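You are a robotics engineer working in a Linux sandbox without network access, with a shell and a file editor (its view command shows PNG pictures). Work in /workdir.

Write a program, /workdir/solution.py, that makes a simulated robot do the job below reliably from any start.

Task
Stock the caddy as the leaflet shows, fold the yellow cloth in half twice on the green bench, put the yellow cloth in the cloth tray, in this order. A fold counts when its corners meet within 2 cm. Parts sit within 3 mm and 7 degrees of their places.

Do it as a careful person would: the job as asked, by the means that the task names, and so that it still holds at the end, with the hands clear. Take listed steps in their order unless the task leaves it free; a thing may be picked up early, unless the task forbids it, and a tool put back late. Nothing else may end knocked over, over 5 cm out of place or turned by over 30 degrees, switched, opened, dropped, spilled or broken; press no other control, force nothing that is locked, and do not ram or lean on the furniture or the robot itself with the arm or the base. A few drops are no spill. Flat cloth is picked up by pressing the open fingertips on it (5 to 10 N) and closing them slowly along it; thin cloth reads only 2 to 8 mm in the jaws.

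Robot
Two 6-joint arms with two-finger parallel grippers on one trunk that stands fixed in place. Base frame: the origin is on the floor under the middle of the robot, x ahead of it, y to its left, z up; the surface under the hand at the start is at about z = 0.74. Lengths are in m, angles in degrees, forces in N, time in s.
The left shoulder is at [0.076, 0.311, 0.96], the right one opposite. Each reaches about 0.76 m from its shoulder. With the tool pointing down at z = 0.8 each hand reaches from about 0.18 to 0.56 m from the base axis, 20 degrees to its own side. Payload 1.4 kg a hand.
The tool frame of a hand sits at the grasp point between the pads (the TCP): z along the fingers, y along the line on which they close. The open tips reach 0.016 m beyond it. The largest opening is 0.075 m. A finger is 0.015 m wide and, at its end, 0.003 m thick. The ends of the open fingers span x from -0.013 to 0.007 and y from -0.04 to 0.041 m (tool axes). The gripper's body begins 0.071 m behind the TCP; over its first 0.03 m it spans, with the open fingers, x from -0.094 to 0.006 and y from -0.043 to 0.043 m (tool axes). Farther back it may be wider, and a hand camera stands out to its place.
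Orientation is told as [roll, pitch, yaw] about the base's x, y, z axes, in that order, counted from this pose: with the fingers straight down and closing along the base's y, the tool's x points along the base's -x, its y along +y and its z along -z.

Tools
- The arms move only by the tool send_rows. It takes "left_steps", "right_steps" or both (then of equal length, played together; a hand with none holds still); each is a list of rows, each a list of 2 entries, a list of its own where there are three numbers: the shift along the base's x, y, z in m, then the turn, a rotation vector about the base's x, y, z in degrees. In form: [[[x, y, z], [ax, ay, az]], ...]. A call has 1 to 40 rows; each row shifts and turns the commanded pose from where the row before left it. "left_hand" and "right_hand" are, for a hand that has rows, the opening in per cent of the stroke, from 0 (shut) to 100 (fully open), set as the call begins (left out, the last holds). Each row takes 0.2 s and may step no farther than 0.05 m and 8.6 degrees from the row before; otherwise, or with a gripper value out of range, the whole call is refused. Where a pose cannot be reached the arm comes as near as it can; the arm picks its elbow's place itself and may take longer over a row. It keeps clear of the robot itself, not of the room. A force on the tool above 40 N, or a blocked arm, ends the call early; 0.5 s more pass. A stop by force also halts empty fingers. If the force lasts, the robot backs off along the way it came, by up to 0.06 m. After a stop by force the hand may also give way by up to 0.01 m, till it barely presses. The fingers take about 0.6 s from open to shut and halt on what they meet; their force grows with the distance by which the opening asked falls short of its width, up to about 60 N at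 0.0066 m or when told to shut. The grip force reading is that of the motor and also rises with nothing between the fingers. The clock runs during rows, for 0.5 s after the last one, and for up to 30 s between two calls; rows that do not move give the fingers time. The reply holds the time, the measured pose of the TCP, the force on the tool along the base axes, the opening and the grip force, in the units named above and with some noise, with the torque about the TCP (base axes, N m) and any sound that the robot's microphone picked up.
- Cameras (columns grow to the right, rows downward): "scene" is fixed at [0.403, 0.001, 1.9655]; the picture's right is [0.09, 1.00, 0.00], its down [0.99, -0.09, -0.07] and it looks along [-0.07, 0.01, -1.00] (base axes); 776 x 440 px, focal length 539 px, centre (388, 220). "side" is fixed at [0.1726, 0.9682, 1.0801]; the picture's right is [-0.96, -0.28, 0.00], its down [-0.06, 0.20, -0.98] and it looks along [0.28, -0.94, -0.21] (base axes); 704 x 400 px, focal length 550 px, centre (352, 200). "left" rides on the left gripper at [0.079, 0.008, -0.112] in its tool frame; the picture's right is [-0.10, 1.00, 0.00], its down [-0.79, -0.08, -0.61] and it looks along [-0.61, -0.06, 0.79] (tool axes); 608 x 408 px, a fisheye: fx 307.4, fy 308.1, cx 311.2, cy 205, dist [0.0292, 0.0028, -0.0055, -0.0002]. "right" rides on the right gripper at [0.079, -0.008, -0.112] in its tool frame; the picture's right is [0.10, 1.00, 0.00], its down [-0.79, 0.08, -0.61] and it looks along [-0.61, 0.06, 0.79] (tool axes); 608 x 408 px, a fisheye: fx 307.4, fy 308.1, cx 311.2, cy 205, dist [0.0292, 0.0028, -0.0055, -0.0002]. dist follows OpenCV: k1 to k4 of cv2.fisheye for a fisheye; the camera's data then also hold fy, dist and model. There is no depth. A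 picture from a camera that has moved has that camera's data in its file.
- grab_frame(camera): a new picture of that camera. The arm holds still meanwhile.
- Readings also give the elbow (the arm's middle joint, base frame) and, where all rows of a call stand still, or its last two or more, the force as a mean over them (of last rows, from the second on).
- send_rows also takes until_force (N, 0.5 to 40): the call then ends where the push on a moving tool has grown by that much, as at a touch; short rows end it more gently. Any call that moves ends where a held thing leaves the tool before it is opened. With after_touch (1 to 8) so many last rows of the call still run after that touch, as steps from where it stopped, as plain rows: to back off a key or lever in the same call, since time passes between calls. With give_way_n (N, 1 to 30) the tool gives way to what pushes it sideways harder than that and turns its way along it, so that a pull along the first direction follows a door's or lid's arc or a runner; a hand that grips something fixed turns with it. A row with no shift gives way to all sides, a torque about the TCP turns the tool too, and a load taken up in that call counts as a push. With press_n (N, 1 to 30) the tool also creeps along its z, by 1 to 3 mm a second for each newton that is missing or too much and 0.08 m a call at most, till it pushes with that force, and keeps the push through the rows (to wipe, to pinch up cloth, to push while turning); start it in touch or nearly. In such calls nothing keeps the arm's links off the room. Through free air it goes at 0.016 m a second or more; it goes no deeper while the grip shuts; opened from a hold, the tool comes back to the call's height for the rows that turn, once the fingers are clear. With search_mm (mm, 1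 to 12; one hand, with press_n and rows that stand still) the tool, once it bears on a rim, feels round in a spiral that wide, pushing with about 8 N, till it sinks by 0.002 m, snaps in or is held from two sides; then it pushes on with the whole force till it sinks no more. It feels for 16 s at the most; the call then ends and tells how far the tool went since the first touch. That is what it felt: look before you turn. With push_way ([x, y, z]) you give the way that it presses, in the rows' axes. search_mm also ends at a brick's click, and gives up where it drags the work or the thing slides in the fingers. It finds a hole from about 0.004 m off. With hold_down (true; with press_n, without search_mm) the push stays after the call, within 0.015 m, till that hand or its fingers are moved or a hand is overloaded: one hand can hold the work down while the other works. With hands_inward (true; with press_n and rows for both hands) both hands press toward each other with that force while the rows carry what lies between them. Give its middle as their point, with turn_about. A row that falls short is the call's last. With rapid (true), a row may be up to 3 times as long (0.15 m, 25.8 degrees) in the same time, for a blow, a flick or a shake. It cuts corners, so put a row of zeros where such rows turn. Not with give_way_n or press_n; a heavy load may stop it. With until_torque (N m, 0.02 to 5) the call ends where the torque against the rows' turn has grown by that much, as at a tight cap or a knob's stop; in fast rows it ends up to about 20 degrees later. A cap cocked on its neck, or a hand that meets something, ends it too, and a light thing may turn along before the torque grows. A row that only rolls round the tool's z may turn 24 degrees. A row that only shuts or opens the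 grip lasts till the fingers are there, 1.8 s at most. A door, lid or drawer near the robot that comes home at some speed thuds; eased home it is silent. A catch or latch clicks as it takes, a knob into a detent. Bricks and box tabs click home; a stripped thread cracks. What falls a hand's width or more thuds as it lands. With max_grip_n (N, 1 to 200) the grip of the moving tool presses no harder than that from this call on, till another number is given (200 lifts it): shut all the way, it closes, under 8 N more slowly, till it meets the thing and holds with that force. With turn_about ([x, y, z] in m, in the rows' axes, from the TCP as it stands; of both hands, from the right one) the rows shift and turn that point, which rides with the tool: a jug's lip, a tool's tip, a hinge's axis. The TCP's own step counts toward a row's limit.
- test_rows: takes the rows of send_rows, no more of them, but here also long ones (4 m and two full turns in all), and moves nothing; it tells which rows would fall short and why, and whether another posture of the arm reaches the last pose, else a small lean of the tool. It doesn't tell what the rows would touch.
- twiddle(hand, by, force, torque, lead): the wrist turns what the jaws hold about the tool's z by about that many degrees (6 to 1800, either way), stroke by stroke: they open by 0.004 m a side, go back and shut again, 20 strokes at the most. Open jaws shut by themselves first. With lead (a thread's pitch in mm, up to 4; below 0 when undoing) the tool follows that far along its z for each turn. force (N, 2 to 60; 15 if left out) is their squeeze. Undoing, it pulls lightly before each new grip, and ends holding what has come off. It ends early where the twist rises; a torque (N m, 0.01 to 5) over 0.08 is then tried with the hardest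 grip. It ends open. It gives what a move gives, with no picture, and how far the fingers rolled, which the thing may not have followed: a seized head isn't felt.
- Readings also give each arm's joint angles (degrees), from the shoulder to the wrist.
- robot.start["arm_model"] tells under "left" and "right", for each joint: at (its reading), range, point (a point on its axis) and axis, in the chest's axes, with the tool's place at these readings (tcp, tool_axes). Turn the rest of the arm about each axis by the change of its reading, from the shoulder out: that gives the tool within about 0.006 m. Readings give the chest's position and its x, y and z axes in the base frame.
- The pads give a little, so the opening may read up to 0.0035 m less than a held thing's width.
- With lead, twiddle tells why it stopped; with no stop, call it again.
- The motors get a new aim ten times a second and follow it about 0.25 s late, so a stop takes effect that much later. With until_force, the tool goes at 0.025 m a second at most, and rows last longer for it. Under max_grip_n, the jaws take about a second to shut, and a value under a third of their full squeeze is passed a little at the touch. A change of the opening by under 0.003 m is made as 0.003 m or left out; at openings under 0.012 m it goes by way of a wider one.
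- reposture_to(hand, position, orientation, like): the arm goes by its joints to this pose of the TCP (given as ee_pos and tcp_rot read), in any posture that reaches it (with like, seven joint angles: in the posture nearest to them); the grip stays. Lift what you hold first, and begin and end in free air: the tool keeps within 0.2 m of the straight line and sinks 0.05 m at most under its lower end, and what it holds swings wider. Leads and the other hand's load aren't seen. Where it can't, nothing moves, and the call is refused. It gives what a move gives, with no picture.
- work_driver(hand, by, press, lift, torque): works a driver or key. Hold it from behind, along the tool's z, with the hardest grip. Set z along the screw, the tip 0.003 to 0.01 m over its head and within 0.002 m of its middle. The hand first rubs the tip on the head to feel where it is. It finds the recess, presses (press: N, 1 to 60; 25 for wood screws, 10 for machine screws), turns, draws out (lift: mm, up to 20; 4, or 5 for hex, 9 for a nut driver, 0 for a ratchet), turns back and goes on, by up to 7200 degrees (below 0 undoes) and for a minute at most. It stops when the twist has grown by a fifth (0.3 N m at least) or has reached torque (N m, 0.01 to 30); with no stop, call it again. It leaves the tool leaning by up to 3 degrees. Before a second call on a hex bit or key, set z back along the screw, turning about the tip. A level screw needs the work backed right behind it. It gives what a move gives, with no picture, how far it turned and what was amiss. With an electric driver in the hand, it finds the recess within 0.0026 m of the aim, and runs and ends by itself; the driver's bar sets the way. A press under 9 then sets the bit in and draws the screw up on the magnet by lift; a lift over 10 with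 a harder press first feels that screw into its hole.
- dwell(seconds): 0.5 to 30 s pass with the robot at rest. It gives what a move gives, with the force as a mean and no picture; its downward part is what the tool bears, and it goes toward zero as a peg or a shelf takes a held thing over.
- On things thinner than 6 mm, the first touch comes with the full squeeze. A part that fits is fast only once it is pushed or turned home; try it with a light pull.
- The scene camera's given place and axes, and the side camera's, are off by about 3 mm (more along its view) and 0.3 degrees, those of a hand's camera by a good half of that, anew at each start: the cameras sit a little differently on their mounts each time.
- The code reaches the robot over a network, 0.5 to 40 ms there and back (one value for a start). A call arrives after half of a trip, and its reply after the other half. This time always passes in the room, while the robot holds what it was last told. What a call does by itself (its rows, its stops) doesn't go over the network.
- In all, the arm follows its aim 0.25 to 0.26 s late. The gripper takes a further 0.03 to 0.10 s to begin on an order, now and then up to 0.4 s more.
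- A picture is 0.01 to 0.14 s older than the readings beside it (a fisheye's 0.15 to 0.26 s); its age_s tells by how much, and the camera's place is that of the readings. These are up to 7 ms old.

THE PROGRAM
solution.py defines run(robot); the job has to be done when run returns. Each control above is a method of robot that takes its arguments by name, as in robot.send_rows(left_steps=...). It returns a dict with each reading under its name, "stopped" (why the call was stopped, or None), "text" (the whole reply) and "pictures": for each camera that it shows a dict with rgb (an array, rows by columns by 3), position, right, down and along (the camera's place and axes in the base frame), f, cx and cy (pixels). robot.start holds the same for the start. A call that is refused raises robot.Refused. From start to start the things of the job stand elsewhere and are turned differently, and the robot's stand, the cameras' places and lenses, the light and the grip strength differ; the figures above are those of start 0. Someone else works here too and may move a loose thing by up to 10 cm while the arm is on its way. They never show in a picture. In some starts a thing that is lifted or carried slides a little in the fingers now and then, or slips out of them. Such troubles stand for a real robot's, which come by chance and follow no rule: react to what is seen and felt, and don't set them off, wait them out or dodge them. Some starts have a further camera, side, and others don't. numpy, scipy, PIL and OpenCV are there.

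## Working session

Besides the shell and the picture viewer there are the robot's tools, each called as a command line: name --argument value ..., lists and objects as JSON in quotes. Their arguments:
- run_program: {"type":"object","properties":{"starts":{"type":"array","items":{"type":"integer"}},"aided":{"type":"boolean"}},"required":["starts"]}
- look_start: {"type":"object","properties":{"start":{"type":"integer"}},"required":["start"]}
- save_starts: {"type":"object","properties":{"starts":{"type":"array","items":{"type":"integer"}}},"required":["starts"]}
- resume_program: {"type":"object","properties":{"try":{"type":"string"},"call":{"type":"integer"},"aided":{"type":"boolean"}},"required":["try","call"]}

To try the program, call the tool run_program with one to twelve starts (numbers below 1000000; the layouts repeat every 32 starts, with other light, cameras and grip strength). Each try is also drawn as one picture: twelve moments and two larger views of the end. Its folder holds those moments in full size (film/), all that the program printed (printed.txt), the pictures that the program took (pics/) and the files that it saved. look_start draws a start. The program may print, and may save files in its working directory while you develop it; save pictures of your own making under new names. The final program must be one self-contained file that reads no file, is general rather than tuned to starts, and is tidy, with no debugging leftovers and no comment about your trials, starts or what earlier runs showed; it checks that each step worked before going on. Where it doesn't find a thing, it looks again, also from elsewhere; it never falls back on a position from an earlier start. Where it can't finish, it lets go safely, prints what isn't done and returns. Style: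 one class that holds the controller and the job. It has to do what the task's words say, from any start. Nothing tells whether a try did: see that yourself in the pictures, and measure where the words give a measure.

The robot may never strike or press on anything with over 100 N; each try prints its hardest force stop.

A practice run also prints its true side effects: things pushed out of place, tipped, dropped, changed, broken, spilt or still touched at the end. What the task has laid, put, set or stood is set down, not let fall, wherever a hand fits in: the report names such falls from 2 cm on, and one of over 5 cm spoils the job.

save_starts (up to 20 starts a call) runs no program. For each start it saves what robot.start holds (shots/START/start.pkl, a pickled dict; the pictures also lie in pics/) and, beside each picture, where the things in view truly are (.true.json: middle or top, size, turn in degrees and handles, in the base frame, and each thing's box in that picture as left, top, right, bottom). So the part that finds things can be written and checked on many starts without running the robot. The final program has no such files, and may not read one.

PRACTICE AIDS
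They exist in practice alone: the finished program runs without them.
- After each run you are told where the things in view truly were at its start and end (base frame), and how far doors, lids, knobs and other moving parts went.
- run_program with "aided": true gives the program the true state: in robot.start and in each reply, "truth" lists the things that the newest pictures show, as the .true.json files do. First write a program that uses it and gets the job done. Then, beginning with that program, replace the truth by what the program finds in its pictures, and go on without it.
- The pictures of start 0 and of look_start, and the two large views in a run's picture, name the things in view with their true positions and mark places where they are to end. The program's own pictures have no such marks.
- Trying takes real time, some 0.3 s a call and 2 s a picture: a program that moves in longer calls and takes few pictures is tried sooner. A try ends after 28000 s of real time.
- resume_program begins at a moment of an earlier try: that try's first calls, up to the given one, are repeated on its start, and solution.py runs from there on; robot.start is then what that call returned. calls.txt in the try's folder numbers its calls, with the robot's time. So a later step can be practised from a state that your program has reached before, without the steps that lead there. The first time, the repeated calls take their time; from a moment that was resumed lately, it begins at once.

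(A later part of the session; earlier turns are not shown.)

```bash
cd /workdir; ls; cat src/build.sh; cat dev/v_.py; wc -l src/*.py solution.py
```

```text
__pycache__
dev
pics
runs
shots
solution.py
src
start0
v
#!/bin/bash
cd /workdir/src; cat a_*.py b_*.py c_*.py d_*.py e_*.py f_*.py > ../dev/main.py
if [ $# = 0 ]; then grep -vE '^\s*self\.(say\(|cl\(|say_info)' ../dev/main.py | sed 's/ and not self.redo()//' > ../solution.py
else cat ../dev/main.py $(for f in "$@"; do echo ../dev/$f; done) > ../solution.py; fi

B=dict(skip=1,stop=1)
X=dict(heights=(.045,));Y=dict(heights=(.057,.036))
VARS=[dict(B,name='XY',trials=[X,Y]),dict(B,name='YX',trials=[Y,X])]
PICK=lambda t:int(t[1]<-0.28)
   413 src/a_geometry.py
   315 src/b_vision.py
   418 src/c_core.py
   364 src/d_caddy.py
   482 src/e_cloth.py
    33 src/f_main.py
  2190 solution.py
  4215 total
```

run_program --starts '[1058,1059,1063,1085,1090,1091,1095,1117,1122,1123,1127,1149]' --aided true

```text
start 1058: the program ran to its end; ended at 291 s after 144 calls; force stops 0; side effects: none; picture: runs/055_start1058/film.png
truly, at the start (base frame, m): caddy middle [0.547, 0.305, 0.757], turned -89.0 degrees; blue tissue pack middle [0.617, 0.46, 0.775], turned 7.0 degrees; red air blower middle [0.368, 0.268, 0.797], turned -15.0 degrees; dropper bottle middle [0.439, 0.423, 0.787], turned 166.0 degrees; purple inspection torch middle [0.349, 0.333, 0.775], turned 126.0 degrees; swab tube middle [0.441, 0.327, 0.779], turned 150.0 degrees; finger cot jar middle [0.318, 0.428, 0.77], turned 28.0 degrees; yellow cloth middle [0.444, 0.035, 0.742], its own corners [[0.302, 0.188, 0.741], [0.291, -0.108, 0.741], [0.587, -0.103, 0.741], [0.597, 0.163, 0.741]], 94% lying open; green bench top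 [0.63, 0.05, 0.74], turned 90.0 degrees; cloth tray top [0.417, -0.247, 0.744], turned 113.0 degrees; cloth tray middle [0.417, -0.247, 0.751], turned -67.0 degrees
truly, at the end (base frame, m): caddy middle [0.547, 0.305, 0.757], turned -89.0 degrees; blue tissue pack middle [0.617, 0.46, 0.775], turned 7.0 degrees; red air blower middle [0.368, 0.268, 0.797], turned -15.0 degrees; dropper bottle middle [0.439, 0.423, 0.787], turned 166.0 degrees; purple inspection torch middle [0.349, 0.333, 0.775], turned 126.0 degrees; swab tube middle [0.441, 0.327, 0.779], turned 150.0 degrees; finger cot jar middle [0.318, 0.428, 0.77], turned 28.0 degrees; yellow cloth middle [0.45, -0.009, 0.743], its own corners [[0.523, 0.06, 0.743], [0.526, 0.059, 0.745], [0.523, 0.061, 0.746], [0.517, 0.059, 0.741]], 26% lying open; green bench top [0.63, 0.05, 0.74], turned 90.0 degrees; cloth tray top [0.417, -0.252, 0.744], turned 112.0 degrees; cloth tray middle [0.417, -0.252, 0.751], turned -68.0 degrees
XY !the fingers did not get all layers of the cloth. FOLD2 9 t291

start 1059: the program ran to its end; ended at 286 s after 146 calls; force stops 0; side effects: none; picture: runs/055_start1059/film.png
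truly, at the start (base frame, m): caddy middle [0.551, 0.327, 0.757], turned 92.0 degrees; blue tissue pack middle [0.369, 0.578, 0.775], turned -3.0 degrees; red air blower middle [0.496, 0.544, 0.797], turned -48.0 degrees; dropper bottle middle [0.377, 0.332, 0.787], turned 12.0 degrees; purple inspection torch middle [0.445, 0.308, 0.775], turned 104.0 degrees; swab tube middle [0.417, 0.39, 0.779], turned 87.0 degrees; finger cot jar middle [0.325, 0.434, 0.77], turned 38.0 degrees; yellow cloth middle [0.471, 0.031, 0.742], its own corners [[0.326, 0.181, 0.741], [0.321, -0.115, 0.741], [0.617, -0.104, 0.741], [0.622, 0.163, 0.741]], 95% lying open; green bench top [0.68, 0.05, 0.74], turned 90.0 degrees; cloth tray top [0.537, -0.242, 0.744], turned 102.0 degrees; cloth tray middle [0.537, -0.242, 0.751], turned -78.0 degrees
truly, at the end (base frame, m): caddy middle [0.551, 0.327, 0.757], turned 92.0 degrees; blue tissue pack middle [0.369, 0.578, 0.775], turned -3.0 degrees; red air blower middle [0.496, 0.544, 0.797], turned -48.0 degrees; dropper bottle middle [0.377, 0.332, 0.787], turned 12.0 degrees; purple inspection torch middle [0.445, 0.308, 0.775], turned 104.0 degrees; swab tube middle [0.417, 0.39, 0.779], turned 87.0 degrees; finger cot jar middle [0.325, 0.434, 0.77], turned 38.0 degrees; yellow cloth middle [0.452, -0.028, 0.744], its own corners [[0.525, 0.041, 0.743], [0.529, 0.036, 0.746], [0.522, 0.041, 0.746], [0.516, 0.043, 0.741]], 26% lying open; green bench top [0.68, 0.05, 0.74], turned 90.0 degrees; cloth tray top [0.537, -0.242, 0.744], turned 102.0 degrees
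XY !the fingers did not get all layers of the cloth. FOLD2 15 t286

start 1063: the program ran to its end; ended at 110 s after 50 calls; force stops 0; side effects: none; picture: runs/055_start1063/film.png
truly, at the start (base frame, m): caddy middle [0.574, 0.314, 0.757], turned 98.0 degrees; blue tissue pack middle [0.458, 0.481, 0.775], turned 38.0 degrees; red air blower middle [0.371, 0.548, 0.797], turned 51.0 degrees; dropper bottle middle [0.38, 0.383, 0.787], turned 57.0 degrees; purple inspection torch middle [0.302, 0.396, 0.775], turned -173.0 degrees; swab tube middle [0.286, 0.45, 0.779], turned 27.0 degrees; finger cot jar middle [0.385, 0.454, 0.77], turned -137.0 degrees; yellow cloth middle [0.488, 0.025, 0.742], its own corners [[0.329, 0.161, 0.741], [0.353, -0.134, 0.741], [0.646, -0.095, 0.741], [0.625, 0.171, 0.741]], 95% lying open; green bench top [0.63, 0.05, 0.74], turned 90.0 degrees; cloth tray top [0.421, -0.315, 0.744], turned 101.0 degrees; cloth tray middle [0.421, -0.315, 0.751], turned -79.0 degrees
truly, at the end (base frame, m): caddy middle [0.574, 0.314, 0.757], turned 98.0 degrees; blue tissue pack middle [0.458, 0.481, 0.775], turned 38.0 degrees; red air blower middle [0.371, 0.548, 0.797], turned 51.0 degrees; dropper bottle middle [0.38, 0.383, 0.787], turned 57.0 degrees; purple inspection torch middle [0.302, 0.396, 0.775], turned -173.0 degrees; swab tube middle [0.286, 0.45, 0.779], turned 27.0 degrees; finger cot jar middle [0.385, 0.454, 0.77], turned -137.0 degrees; yellow cloth middle [0.33, 0.022, 0.737], its own corners [[0.255, 0.22, 0.741], [0.222, -0.05, 0.649], [0.405, -0.164, 0.741], [0.517, 0.082, 0.741]], 84% lying open; green bench top [0.63, 0.05, 0.74], turned 90.0 degrees; cloth tray top [0.421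, -0.315, 0.744], turned 101.0 degrees; cloth tray middle [0.421, -0.315, 0.751], turned -79.0 degrees
YX !the cloth is nowhere to be seen. !the cloth is nowhere to be seen. Not done: fold the cloth in half twice; the cloth is nowhere FOLD2 412 t110

start 1085: the program ran to its end; ended at 287 s after 144 calls; force stops 0; side effects: none; picture: runs/055_start1085/film.png
truly, at the start (base frame, m): caddy middle [0.534, 0.373, 0.757], turned -53.0 degrees; blue tissue pack middle [0.345, 0.459, 0.775], turned 62.0 degrees; red air blower middle [0.509, 0.14, 0.797], turned 52.0 degrees; dropper bottle middle [0.343, 0.284, 0.787], turned 119.0 degrees; purple inspection torch middle [0.33, 0.197, 0.775], turned -144.0 degrees; swab tube middle [0.423, 0.214, 0.779], turned 150.0 degrees; finger cot jar middle [0.249, 0.204, 0.77], turned 116.0 degrees; yellow cloth middle [0.425, -0.063, 0.742], its own corners [[0.256, 0.06, 0.741], [0.303, -0.232, 0.741], [0.592, -0.171, 0.741], [0.551, 0.093, 0.741]], 95% lying open; green bench top [0.63, -0.05, 0.74], turned 90.0 degrees; cloth tray top [0.536, -0.376, 0.744], turned 111.0 degrees; caddy leaflet middle [0.772, 0.23, 0.873], turned -93.0 degrees
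truly, at the end (base frame, m): caddy middle [0.534, 0.373, 0.757], turned -53.0 degrees; blue tissue pack middle [0.345, 0.459, 0.775], turned 62.0 degrees; red air blower middle [0.509, 0.14, 0.797], turned 52.0 degrees; dropper bottle middle [0.343, 0.284, 0.787], turned 119.0 degrees; purple inspection torch middle [0.33, 0.197, 0.775], turned -144.0 degrees; swab tube middle [0.423, 0.214, 0.779], turned 150.0 degrees; finger cot jar middle [0.249, 0.204, 0.77], turned 116.0 degrees; yellow cloth middle [0.446, -0.044, 0.746], its own corners [[0.533, 0.01, 0.741], [0.529, 0.022, 0.744], [0.525, 0.025, 0.744], [0.508, 0.006, 0.741]], 27% lying open; green bench top [0.63, -0.05, 0.74], turned 90.0 degrees; cloth tray top [0.536, -0.376, 0.744], turned 111.0 degrees; cloth tray middle [0.536, -0.376, 0.751], turned -69.0 degrees
YX !the fingers did not get all layers of the cloth. FOLD2 26 t287

start 1090: the program ran to its end; ended at 287 s after 145 calls; force stops 0; side effects: none; picture: runs/055_start1090/film.png
truly, at the start (base frame, m): caddy middle [0.548, 0.305, 0.757], turned -89.0 degrees; blue tissue pack middle [0.617, 0.46, 0.775], turned 7.0 degrees; red air blower middle [0.368, 0.268, 0.797], turned -15.0 degrees; dropper bottle middle [0.439, 0.423, 0.787], turned 166.0 degrees; purple inspection torch middle [0.349, 0.333, 0.775], turned 126.0 degrees; swab tube middle [0.441, 0.327, 0.779], turned 150.0 degrees; finger cot jar middle [0.318, 0.428, 0.77], turned 28.0 degrees; yellow cloth middle [0.444, 0.034, 0.742], its own corners [[0.302, 0.188, 0.741], [0.291, -0.108, 0.741], [0.587, -0.103, 0.741], [0.597, 0.163, 0.741]], 94% lying open; green bench top [0.63, 0.05, 0.74], turned 90.0 degrees; cloth tray top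 [0.417, -0.247, 0.744], turned 113.0 degrees; cloth tray middle [0.417, -0.247, 0.751], turned -67.0 degrees
truly, at the end (base frame, m): caddy middle [0.548, 0.305, 0.757], turned -89.0 degrees; blue tissue pack middle [0.617, 0.46, 0.775], turned 7.0 degrees; red air blower middle [0.368, 0.268, 0.797], turned -15.0 degrees; dropper bottle middle [0.439, 0.423, 0.787], turned 166.0 degrees; purple inspection torch middle [0.349, 0.333, 0.775], turned 126.0 degrees; swab tube middle [0.441, 0.327, 0.779], turned 150.0 degrees; finger cot jar middle [0.318, 0.428, 0.77], turned 28.0 degrees; yellow cloth middle [0.466, -0.005, 0.743], its own corners [[0.548, 0.054, 0.743], [0.55, 0.054, 0.746], [0.544, 0.058, 0.747], [0.537, 0.056, 0.741]], 27% lying open; green bench top [0.63, 0.05, 0.74], turned 90.0 degrees; cloth tray top [0.417, -0.249, 0.744], turned 113.0 degrees; cloth tray middle [0.417, -0.249, 0.751], turned -67.0 degrees
XY !the fingers did not get all layers of the cloth. FOLD2 14 t286

start 1091: the program ran to its end; ended at 376 s after 189 calls; force stops 0; side effects: none; picture: runs/055_start1091/film.png
truly, at the start (base frame, m): caddy middle [0.551, 0.327, 0.757], turned 92.0 degrees; blue tissue pack middle [0.369, 0.578, 0.775], turned -3.0 degrees; red air blower middle [0.496, 0.544, 0.797], turned -48.0 degrees; dropper bottle middle [0.377, 0.332, 0.787], turned 12.0 degrees; purple inspection torch middle [0.445, 0.308, 0.775], turned 104.0 degrees; swab tube middle [0.417, 0.39, 0.779], turned 87.0 degrees; finger cot jar middle [0.325, 0.434, 0.77], turned 38.0 degrees; yellow cloth middle [0.471, 0.031, 0.742], its own corners [[0.326, 0.181, 0.741], [0.321, -0.115, 0.741], [0.617, -0.104, 0.741], [0.622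, 0.163, 0.741]], 95% lying open; green bench top [0.68, 0.05, 0.74], turned 90.0 degrees; cloth tray top [0.537, -0.242, 0.744], turned 102.0 degrees; cloth tray middle [0.537, -0.242, 0.751], turned -78.0 degrees
truly, at the end (base frame, m): caddy middle [0.551, 0.327, 0.757], turned 92.0 degrees; blue tissue pack middle [0.369, 0.578, 0.775], turned -3.0 degrees; red air blower middle [0.496, 0.544, 0.797], turned -48.0 degrees; dropper bottle middle [0.377, 0.332, 0.787], turned 12.0 degrees; purple inspection torch middle [0.445, 0.308, 0.775], turned 104.0 degrees; swab tube middle [0.417, 0.39, 0.779], turned 87.0 degrees; finger cot jar middle [0.325, 0.434, 0.77], turned 38.0 degrees; yellow cloth middle [0.45, -0.026, 0.744], its own corners [[0.539, 0.03, 0.741], [0.541, 0.025, 0.745], [0.523, 0.034, 0.747], [0.522, 0.031, 0.741]], 27% lying open; green bench top [0.68, 0.05, 0.74], turned 90.0 degrees; cloth tray top [0.537, -0.242, 0.744], turned 102.0 degrees
XY !the fingers did not get all layers of the cloth. !the fingers did not get all layers of the cloth. FOLD2 20 t376

start 1095: the program ran to its end; ended at 314 s after 186 calls; force stops 0; side effects: none; picture: runs/055_start1095/film.png
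truly, at the start (base frame, m): caddy middle [0.574, 0.314, 0.757], turned 98.0 degrees; blue tissue pack middle [0.458, 0.481, 0.775], turned 38.0 degrees; red air blower middle [0.371, 0.548, 0.797], turned 51.0 degrees; dropper bottle middle [0.38, 0.383, 0.787], turned 57.0 degrees; purple inspection torch middle [0.302, 0.396, 0.775], turned -173.0 degrees; swab tube middle [0.286, 0.45, 0.779], turned 27.0 degrees; finger cot jar middle [0.385, 0.454, 0.77], turned -137.0 degrees; yellow cloth middle [0.488, 0.025, 0.742], its own corners [[0.329, 0.161, 0.741], [0.353, -0.134, 0.741], [0.646, -0.095, 0.741], [0.625, 0.171, 0.741]], 95% lying open; green bench top [0.63, 0.05, 0.74], turned 90.0 degrees; cloth tray top [0.421, -0.315, 0.744], turned 101.0 degrees; cloth tray middle [0.421, -0.315, 0.751], turned -79.0 degrees
truly, at the end (base frame, m): caddy middle [0.574, 0.314, 0.757], turned 98.0 degrees; blue tissue pack middle [0.458, 0.481, 0.775], turned 38.0 degrees; red air blower middle [0.371, 0.548, 0.797], turned 51.0 degrees; dropper bottle middle [0.38, 0.383, 0.787], turned 57.0 degrees; purple inspection torch middle [0.302, 0.396, 0.775], turned -173.0 degrees; swab tube middle [0.286, 0.45, 0.779], turned 27.0 degrees; finger cot jar middle [0.385, 0.454, 0.77], turned -137.0 degrees; yellow cloth middle [0.444, -0.022, 0.744], its own corners [[0.512, 0.049, 0.743], [0.515, 0.051, 0.745], [0.514, 0.054, 0.746], [0.501, 0.052, 0.741]], 27% lying open; green bench top [0.63, 0.05, 0.74], turned 90.0 degrees; cloth tray top [0.421, -0.315, 0.744], turned 101.0 degrees; cloth tray middle [0.421, -0.315, 0.751], turned -79.0 degrees
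YX !the fingers did not get all layers of the cloth. FOLD2 14 t314

start 1117: the program ran to its end; ended at 292 s after 165 calls; force stops 0; side effects: none; picture: runs/055_start1117/film.png
truly, at the start (base frame, m): caddy middle [0.535, 0.373, 0.757], turned -53.0 degrees; blue tissue pack middle [0.345, 0.459, 0.775], turned 62.0 degrees; red air blower middle [0.509, 0.14, 0.797], turned 52.0 degrees; dropper bottle middle [0.343, 0.284, 0.787], turned 119.0 degrees; purple inspection torch middle [0.33, 0.197, 0.775], turned -144.0 degrees; swab tube middle [0.423, 0.214, 0.779], turned 150.0 degrees; finger cot jar middle [0.249, 0.204, 0.77], turned 116.0 degrees; yellow cloth middle [0.425, -0.063, 0.742], its own corners [[0.256, 0.06, 0.741], [0.303, -0.232, 0.741], [0.592, -0.171, 0.741], [0.551, 0.093, 0.741]], 95% lying open; green bench top [0.63, -0.05, 0.74], turned 90.0 degrees; cloth tray top [0.536, -0.376, 0.744], turned 111.0 degrees
truly, at the end (base frame, m): caddy middle [0.535, 0.373, 0.757], turned -53.0 degrees; blue tissue pack middle [0.345, 0.459, 0.775], turned 62.0 degrees; red air blower middle [0.509, 0.14, 0.797], turned 52.0 degrees; dropper bottle middle [0.343, 0.284, 0.787], turned 119.0 degrees; purple inspection torch middle [0.33, 0.197, 0.775], turned -144.0 degrees; swab tube middle [0.423, 0.214, 0.779], turned 150.0 degrees; finger cot jar middle [0.249, 0.204, 0.77], turned 116.0 degrees; yellow cloth middle [0.454, -0.06, 0.744], its own corners [[0.533, 0.006, 0.741], [0.534, 0.002, 0.745], [0.522, 0.011, 0.746], [0.519, 0.012, 0.741]], 26% lying open; green bench top [0.63, -0.05, 0.74], turned 90.0 degrees; cloth tray top [0.536, -0.376, 0.744], turned 111.0 degrees; cloth tray middle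 [0.536, -0.376, 0.751], turned -69.0 degrees
YX !the fingers did not get all layers of the cloth. FOLD2 18 t292

start 1122: the program ran to its end; ended at 326 s after 149 calls; force stops 0; side effects: none; picture: runs/055_start1122/film.png
truly, at the start (base frame, m): caddy middle [0.548, 0.305, 0.757], turned -89.0 degrees; blue tissue pack middle [0.617, 0.46, 0.775], turned 7.0 degrees; red air blower middle [0.368, 0.268, 0.797], turned -15.0 degrees; dropper bottle middle [0.439, 0.423, 0.787], turned 166.0 degrees; purple inspection torch middle [0.349, 0.333, 0.775], turned 126.0 degrees; swab tube middle [0.441, 0.327, 0.779], turned 150.0 degrees; finger cot jar middle [0.318, 0.428, 0.77], turned 28.0 degrees; yellow cloth middle [0.444, 0.034, 0.742], its own corners [[0.302, 0.188, 0.741], [0.291, -0.108, 0.741], [0.587, -0.103, 0.741], [0.597, 0.163, 0.741]], 94% lying open; green bench top [0.63, 0.05, 0.74], turned 90.0 degrees; cloth tray top [0.417, -0.247, 0.744], turned 113.0 degrees; cloth tray middle [0.417, -0.247, 0.751], turned -67.0 degrees
truly, at the end (base frame, m): caddy middle [0.548, 0.305, 0.757], turned -89.0 degrees; blue tissue pack middle [0.617, 0.46, 0.775], turned 7.0 degrees; red air blower middle [0.368, 0.268, 0.797], turned -15.0 degrees; dropper bottle middle [0.439, 0.423, 0.787], turned 166.0 degrees; purple inspection torch middle [0.349, 0.333, 0.775], turned 126.0 degrees; swab tube middle [0.441, 0.327, 0.779], turned 150.0 degrees; finger cot jar middle [0.318, 0.428, 0.77], turned 28.0 degrees; yellow cloth middle [0.448, -0.002, 0.744], its own corners [[0.524, 0.063, 0.743], [0.529, 0.057, 0.745], [0.521, 0.065, 0.746], [0.515, 0.067, 0.741]], 27% lying open; green bench top [0.63, 0.05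, 0.74], turned 90.0 degrees; cloth tray top [0.417, -0.247, 0.744], turned 113.0 degrees; cloth tray middle [0.417, -0.247, 0.751], turned -67.0 degrees
XY !the fingers did not get all layers of the cloth. FOLD2 17 t326

start 1123: the program ran to its end; ended at 283 s after 144 calls; force stops 0; side effects: none; picture: runs/055_start1123/film.png
truly, at the start (base frame, m): caddy middle [0.551, 0.327, 0.757], turned 92.0 degrees; blue tissue pack middle [0.369, 0.578, 0.775], turned -3.0 degrees; red air blower middle [0.496, 0.544, 0.797], turned -48.0 degrees; dropper bottle middle [0.377, 0.332, 0.787], turned 12.0 degrees; purple inspection torch middle [0.445, 0.308, 0.775], turned 104.0 degrees; swab tube middle [0.417, 0.39, 0.779], turned 87.0 degrees; finger cot jar middle [0.325, 0.434, 0.77], turned 38.0 degrees; yellow cloth middle [0.471, 0.031, 0.742], its own corners [[0.326, 0.181, 0.741], [0.321, -0.115, 0.741], [0.617, -0.104, 0.741], [0.622, 0.163, 0.741]], 95% lying open; green bench top [0.68, 0.05, 0.74], turned 90.0 degrees; cloth tray top [0.537, -0.242, 0.744], turned 102.0 degrees; cloth tray middle [0.537, -0.242, 0.751], turned -78.0 degrees
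truly, at the end (base frame, m): caddy middle [0.551, 0.327, 0.757], turned 92.0 degrees; blue tissue pack middle [0.369, 0.578, 0.775], turned -3.0 degrees; red air blower middle [0.496, 0.544, 0.797], turned -48.0 degrees; dropper bottle middle [0.377, 0.332, 0.787], turned 12.0 degrees; purple inspection torch middle [0.445, 0.308, 0.775], turned 104.0 degrees; swab tube middle [0.417, 0.39, 0.779], turned 87.0 degrees; finger cot jar middle [0.325, 0.434, 0.77], turned 38.0 degrees; yellow cloth middle [0.458, -0.027, 0.744], its own corners [[0.531, 0.043, 0.742], [0.535, 0.036, 0.746], [0.528, 0.042, 0.747], [0.523, 0.044, 0.741]], 26% lying open; green bench top [0.68, 0.05, 0.74], turned 90.0 degrees; cloth tray top [0.537, -0.242, 0.744], turned 102.0 degrees
XY !the fingers did not get all layers of the cloth. FOLD2 15 t283

start 1127: the program ran to its end; ended at 281 s after 143 calls; force stops 0; side effects: none; picture: runs/055_start1127/film.png
truly, at the start (base frame, m): caddy middle [0.574, 0.314, 0.757], turned 98.0 degrees; blue tissue pack middle [0.458, 0.481, 0.775], turned 38.0 degrees; red air blower middle [0.37, 0.548, 0.797], turned 51.0 degrees; dropper bottle middle [0.379, 0.383, 0.787], turned 57.0 degrees; purple inspection torch middle [0.302, 0.396, 0.775], turned -173.0 degrees; swab tube middle [0.286, 0.45, 0.779], turned 27.0 degrees; finger cot jar middle [0.385, 0.454, 0.77], turned -137.0 degrees; yellow cloth middle [0.488, 0.025, 0.742], its own corners [[0.329, 0.161, 0.741], [0.353, -0.134, 0.741], [0.646, -0.095, 0.741], [0.625, 0.171, 0.741]], 95% lying open; green bench top [0.63, 0.05, 0.74], turned 90.0 degrees; cloth tray top [0.421, -0.314, 0.744], turned 101.0 degrees; cloth tray middle [0.421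, -0.314, 0.751], turned -79.0 degrees
truly, at the end (base frame, m): caddy middle [0.574, 0.314, 0.757], turned 98.0 degrees; blue tissue pack middle [0.458, 0.481, 0.775], turned 38.0 degrees; red air blower middle [0.37, 0.548, 0.797], turned 51.0 degrees; dropper bottle middle [0.379, 0.383, 0.787], turned 57.0 degrees; purple inspection torch middle [0.302, 0.396, 0.775], turned -173.0 degrees; swab tube middle [0.286, 0.45, 0.779], turned 27.0 degrees; finger cot jar middle [0.385, 0.454, 0.77], turned -137.0 degrees; yellow cloth middle [0.438, -0.025, 0.744], its own corners [[0.506, 0.048, 0.743], [0.507, 0.048, 0.745], [0.504, 0.051, 0.746], [0.495, 0.047, 0.741]], 26% lying open; green bench top [0.63, 0.05, 0.74], turned 90.0 degrees; cloth tray top [0.421, -0.314, 0.744], turned 101.0 degrees; cloth tray middle [0.421, -0.314, 0.751], turned -79.0 degrees
YX !the fingers did not get all layers of the cloth. FOLD2 12 t281

start 1149: the program ran to its end; ended at 285 s after 145 calls; force stops 0; side effects: none; picture: runs/055_start1149/film.png
truly, at the start (base frame, m): caddy middle [0.535, 0.373, 0.757], turned -53.0 degrees; blue tissue pack middle [0.345, 0.459, 0.775], turned 62.0 degrees; red air blower middle [0.509, 0.14, 0.797], turned 52.0 degrees; dropper bottle middle [0.343, 0.284, 0.787], turned 119.0 degrees; purple inspection torch middle [0.33, 0.197, 0.775], turned -144.0 degrees; swab tube middle [0.423, 0.214, 0.779], turned 150.0 degrees; finger cot jar middle [0.249, 0.204, 0.77], turned 116.0 degrees; yellow cloth middle [0.425, -0.063, 0.742], its own corners [[0.256, 0.06, 0.741], [0.303, -0.232, 0.741], [0.592, -0.171, 0.741], [0.551, 0.093, 0.741]], 95% lying open; green bench top [0.63, -0.05, 0.74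], turned 90.0 degrees; cloth tray top [0.536, -0.376, 0.744], turned 111.0 degrees; cloth tray middle [0.536, -0.376, 0.751], turned -69.0 degrees
truly, at the end (base frame, m): caddy middle [0.535, 0.373, 0.757], turned -53.0 degrees; blue tissue pack middle [0.345, 0.459, 0.775], turned 62.0 degrees; red air blower middle [0.509, 0.14, 0.797], turned 52.0 degrees; dropper bottle middle [0.343, 0.284, 0.787], turned 119.0 degrees; purple inspection torch middle [0.33, 0.197, 0.775], turned -144.0 degrees; swab tube middle [0.423, 0.214, 0.779], turned 150.0 degrees; finger cot jar middle [0.249, 0.204, 0.77], turned 116.0 degrees; yellow cloth middle [0.45, -0.049, 0.743], its own corners [[0.528, 0.017, 0.743], [0.529, 0.014, 0.745], [0.525, 0.015, 0.747], [0.515, 0.019, 0.741]], 26% lying open; green bench top [0.63, -0.05, 0.74], turned 90.0 degrees; cloth tray top [0.536, -0.376, 0.744], turned 111.0 degrees; cloth tray middle [0.536, -0.376, 0.751], turned -69.0 degrees
YX !the fingers did not get all layers of the cloth. FOLD2 15 t285
```

```bash
cd /workdir/dev; cat tab9.py; sed -i "s/'lift':/'heights':/" tab9.py; cat ../runs/055_start1063/log.txt | cut -c1-220 | head -60
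```

```text
import re,sys,glob,ast,pickle
exec(open('/workdir/src/a_geometry.py').read())
for d in [d for r in sys.argv[1:] for d in sorted(glob.glob('/workdir/runs/%03d_*'%int(r)))]:
  A=open(d+'/log.txt').read().split('\n');LL=[r for k,kw,r in pickle.load(open(d+'/log.pkl','rb')) if k!='state']
  k=[i for i,l in enumerate(A) if 'PLAN ' in l];e=next((i for i,l in enumerate(A) if 'CLOTH FOLD2' in l),len(A));f=next((i for i,l in enumerate(A) if l.startswith('F1')),0);k=[i for i in k if i>f]
  for a,b in zip(k,k[1:]+[e+1]):
    L=A[a:b];g=lambda p:[l for l in L if p in l]
    C=lambda t,i=0:np.array(ast.literal_eval(re.search(r'\[\[.*?\]\]',g('CLOTH '+t)[i]).group(0)),float)
    N=lambda t:int(re.search(r'\[(\d+) ',g('CLOTH '+t)[0]).group(1))
    def z(t,h):
        n=N(t)
        while 'left_ee_pos' not in LL[n]: n-=1
        return apply(read_tool(LL[n],h),(0.006,0,0.016))[2]*1000
    if not g('CLOTH touch') or not g('PINCH left'): continue
    c0=C('touch');u=(c0[1]-c0[0]);u[2]=0;u/=norm(u);v=np.cross([0,0,1],u);R=np.c_[u,v];out=d.split('_start')[0][-2:]+':%4s'%d.split('start')[1]
    tr=re.search(r"'lift': ([\d.]+)",g('TRIAL')[0]) if g('TRIAL') else None
    out+=' h%2.0f'%(float(tr.group(1))*1000 if tr else 0)+' L %3.0f %3.0f v%3.0f%3.0f'%(norm(c0[3]-c0[2]),norm(c0[0]-c0[1]),(c0[0]-c0[3])@v,(c0[1]-c0[2])@v)
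    for t in('seed','arch','soft','undone'):
        if not g('CLOTH '+t): continue
        m=(C(t)-c0)@R;out+=' %s %2.0f %2.0f (%3.0f%3.0f)'%(t[0],m[3,0],-m[2,0],m[0,0]-m[3,0],m[2,0]-m[1,0])
    out+=' tip %2.0f %2.0f'%tuple(z('soft',h)-z('touch',h) for h in HANDS)
    out+=' g '+re.search(r'soft ([\d.]+)',g('PINCH left')[0]).group(1)+' '+' '.join(re.findall(r'firm ([\d.]+)',g('PINCH left')[0]))
    if g('CLOTH lifted'): out+=' z %s'%(C('lifted')[[3,0,1,2],2]-740).astype(int)
    if g('CLOTH FOLD2') and g('CLOTH lifted'):
        c=C('FOLD2');m=(c-c[3])@R;out+=' F %2.0f,%2.0f %2.0f,%2.0f %2.0f,%2.0f'%(*m[0],*m[1],*m[2])+' =%d'%max(norm(a-b) for a in c for b in c)
    print(out)
VAR {'skip': 1, 'stop': 1, 'name': 'YX', 'trials': [{'heights': (0.057, 0.036)}, {'heights': (0.045,)}]}
[4 6] look scene 1.7s 
[4 6] find caddy () {} True [575.  313.8 739.9] ['cad 0.77/0.73/2.1']
[4 6] find tray () {} False  []
[4 6] find tissue pack () {} True [459.1 480.5 740.1] ['tis 0.90/0.88/0.5']
[4 6] find dropper bottle () {} True [380.5 381.9 740. ] ['dro 0.83/0.72/0.8']
[4 6] find air blower () {} True [371.2 547.9 740. ] ['air 0.94/0.93/0.7']
[4 6] find finger cot jar () {} True [385.6 453.6 740. ] ['fin 0.83/0.81/0.7']
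[4 6] find swab tube () {} True [286.6 448.  740. ] ['swa 0.85/0.84/0.5']
[4 6] find inspection torch () {} True [302.8 393.5 740. ] ['ins 0.88/0.88/0.7']
[6 15] look left 3.4s cad 0.67/0.66/0.9; tis 0.87/0.86/1.8
[8 17] look left 2.0s cad 0.65/0.64/1.9; tis 0.85/0.85/1.8
[10 20] look left 1.8s cad 0.64/0.64/1.6
[12 23] look left 2.7s tis 0.82/0.81/2.1; dro 0.78/0.68/1.0; air 0.94/0.94/1.3; fin 0.73/0.71/0.7
PRINT Done: stock the caddy.
[14 26] look scene 1.2s cad 0.78/0.75/1.6; tis 0.93/0.92/0.9; dro 0.85/0.73/0.8; air 0.95/0.94/0.4; fin 0.84/0.82/0.6; swa 0.86/0.85/0.3; ins 0.88/0.87/0.7
[14 26] find tray () {} False  []
[14 26] SIGHT scene 5 [ 612.3 -114.5] [652.9 -88.5] [624.  203.8] [514. 157.]
[16 31] look right 3.2s 
[16 31] SIGHT right 6 [ 602. -101.] [654.1 -91.8] [632.1 172.2] [512.6 163.6]
[18 34] look right 2.0s 
[18 34] SIGHT right 6 [ 600.6 -102.4] [653.2 -92.7] [632.6 172.5] [512.6 164.8]
[20 40] look scene 1.7s cad 0.78/0.74/1.3; tis 0.93/0.91/0.7; dro 0.85/0.74/0.7; air 0.95/0.94/0.3; fin 0.85/0.83/0.5; swa 0.85/0.84/0.3; ins 0.88/0.88/0.7
[20 40] find tray () {} False  []
[20 40] SIGHT scene 5 [ 609.3 -116.1] [653.7 -87.4] [625.1 204.4] [509.8 155.8]
[20 40] CLOTH survey [[329, 161, 741], [353, -134, 741], [646, -95, 741], [625, 171, 741]] top 0.765
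[20 40] HERE inf [599.5  39.2] 13 [125.1 289. ]
[20 40] SLIDE 907.5 [480.  60.] 0
[28 70] look scene 1.7s cad 0.77/0.73/1.1; tis 0.93/0.92/0.6; dro 0.86/0.75/0.5; air 0.95/0.94/0.3; fin 0.85/0.83/0.4; swa 0.88/0.87/0.3; ins 0.89/0.88/0.6
[28 70] find tray () {} False  []
[28 70] SIGHT scene 7 [520.3 117.1] [532.4 113.2] [534.2 207.9] [483.1 208.4]
[28 70] CLOTH survey [[236, 224, 741], [217, -69, 739], [504, -90, 741], [529, 208, 741]] top 0.747
[28 70] HERE inf [517.5 161.7] 11 [51.1 94.7]
[28 70] SLIDE 409.0 [480.  60.] -10
[36 98] look scene 1.6s cad 0.78/0.75/1.2; tis 0.94/0.92/0.5; dro 0.86/0.74/0.5; air 0.95/0.94/0.3; fin 0.83/0.81/0.5; swa 0.85/0.84/0.3; ins 0.89/0.88/0.6
[36 98] find tray () {} False  []
[38 99] look scene 1.2s cad 0.78/0.74/0.8; tis 0.94/0.92/0.5; dro 0.83/0.72/0.6; air 0.95/0.94/0.2; fin 0.85/0.83/0.4; swa 0.87/0.86/0.3; ins 0.90/0.89/0.6
[38 99] find tray () {} False  []
[40 100] look scene 1.2s cad 0.77/0.74/1.1; tis 0.92/0.91/0.5; dro 0.86/0.75/0.6; air 0.95/0.94/0.2; fin 0.84/0.82/0.4; swa 0.87/0.86/0.3; ins 0.89/0.88/0.6
[40 100] find tray () {} False  []
PRINT Setback: the cloth is nowhere to be seen.
[44 105] look scene 1.2s cad 0.78/0.74/0.8; tis 0.93/0.91/0.4; dro 0.84/0.73/0.6; air 0.95/0.94/0.1; fin 0.84/0.82/0.4; swa 0.86/0.85/0.2; ins 0.89/0.88/0.6
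[44 105] find tray () {} False  []
[46 106] look scene 1.1s cad 0.78/0.74/0.8; tis 0.93/0.91/0.4; dro 0.86/0.74/0.5; air 0.95/0.94/0.1; fin 0.85/0.83/0.4; swa 0.88/0.87/0.2; ins 0.89/0.88/0.8
[46 106] find tray () {} False  []
[48 107] look scene 1.1s cad 0.78/0.75/0.7; tis 0.93/0.91/0.4; dro 0.87/0.75/0.6; air 0.95/0.94/0.1; fin 0.85/0.83/0.3; swa 0.87/0.86/0.2; ins 0.88/0.88/0.5
[48 107] find tray () {} False  []
PRINT Setback: the cloth is nowhere to be seen.
PRINT Not done: fold the cloth in half twice; the cloth is nowhere to be seen.
[50 110] CLOTH FOLD2 [[255, 220, 741], [222, -50, 649], [405, -164, 741], [517, 82, 741]] top 0.759
  S FOLD2 [[-73, -207, 23], [141, -39, -69], [92, 171, 23], [-161, 76, 23]] 412 top 0.759
RES YX !the cloth is nowhere to be seen. !the cloth is nowhere to be seen. Not done: fold the cloth in half twice; the cloth is nowhere FOLD2 412
```

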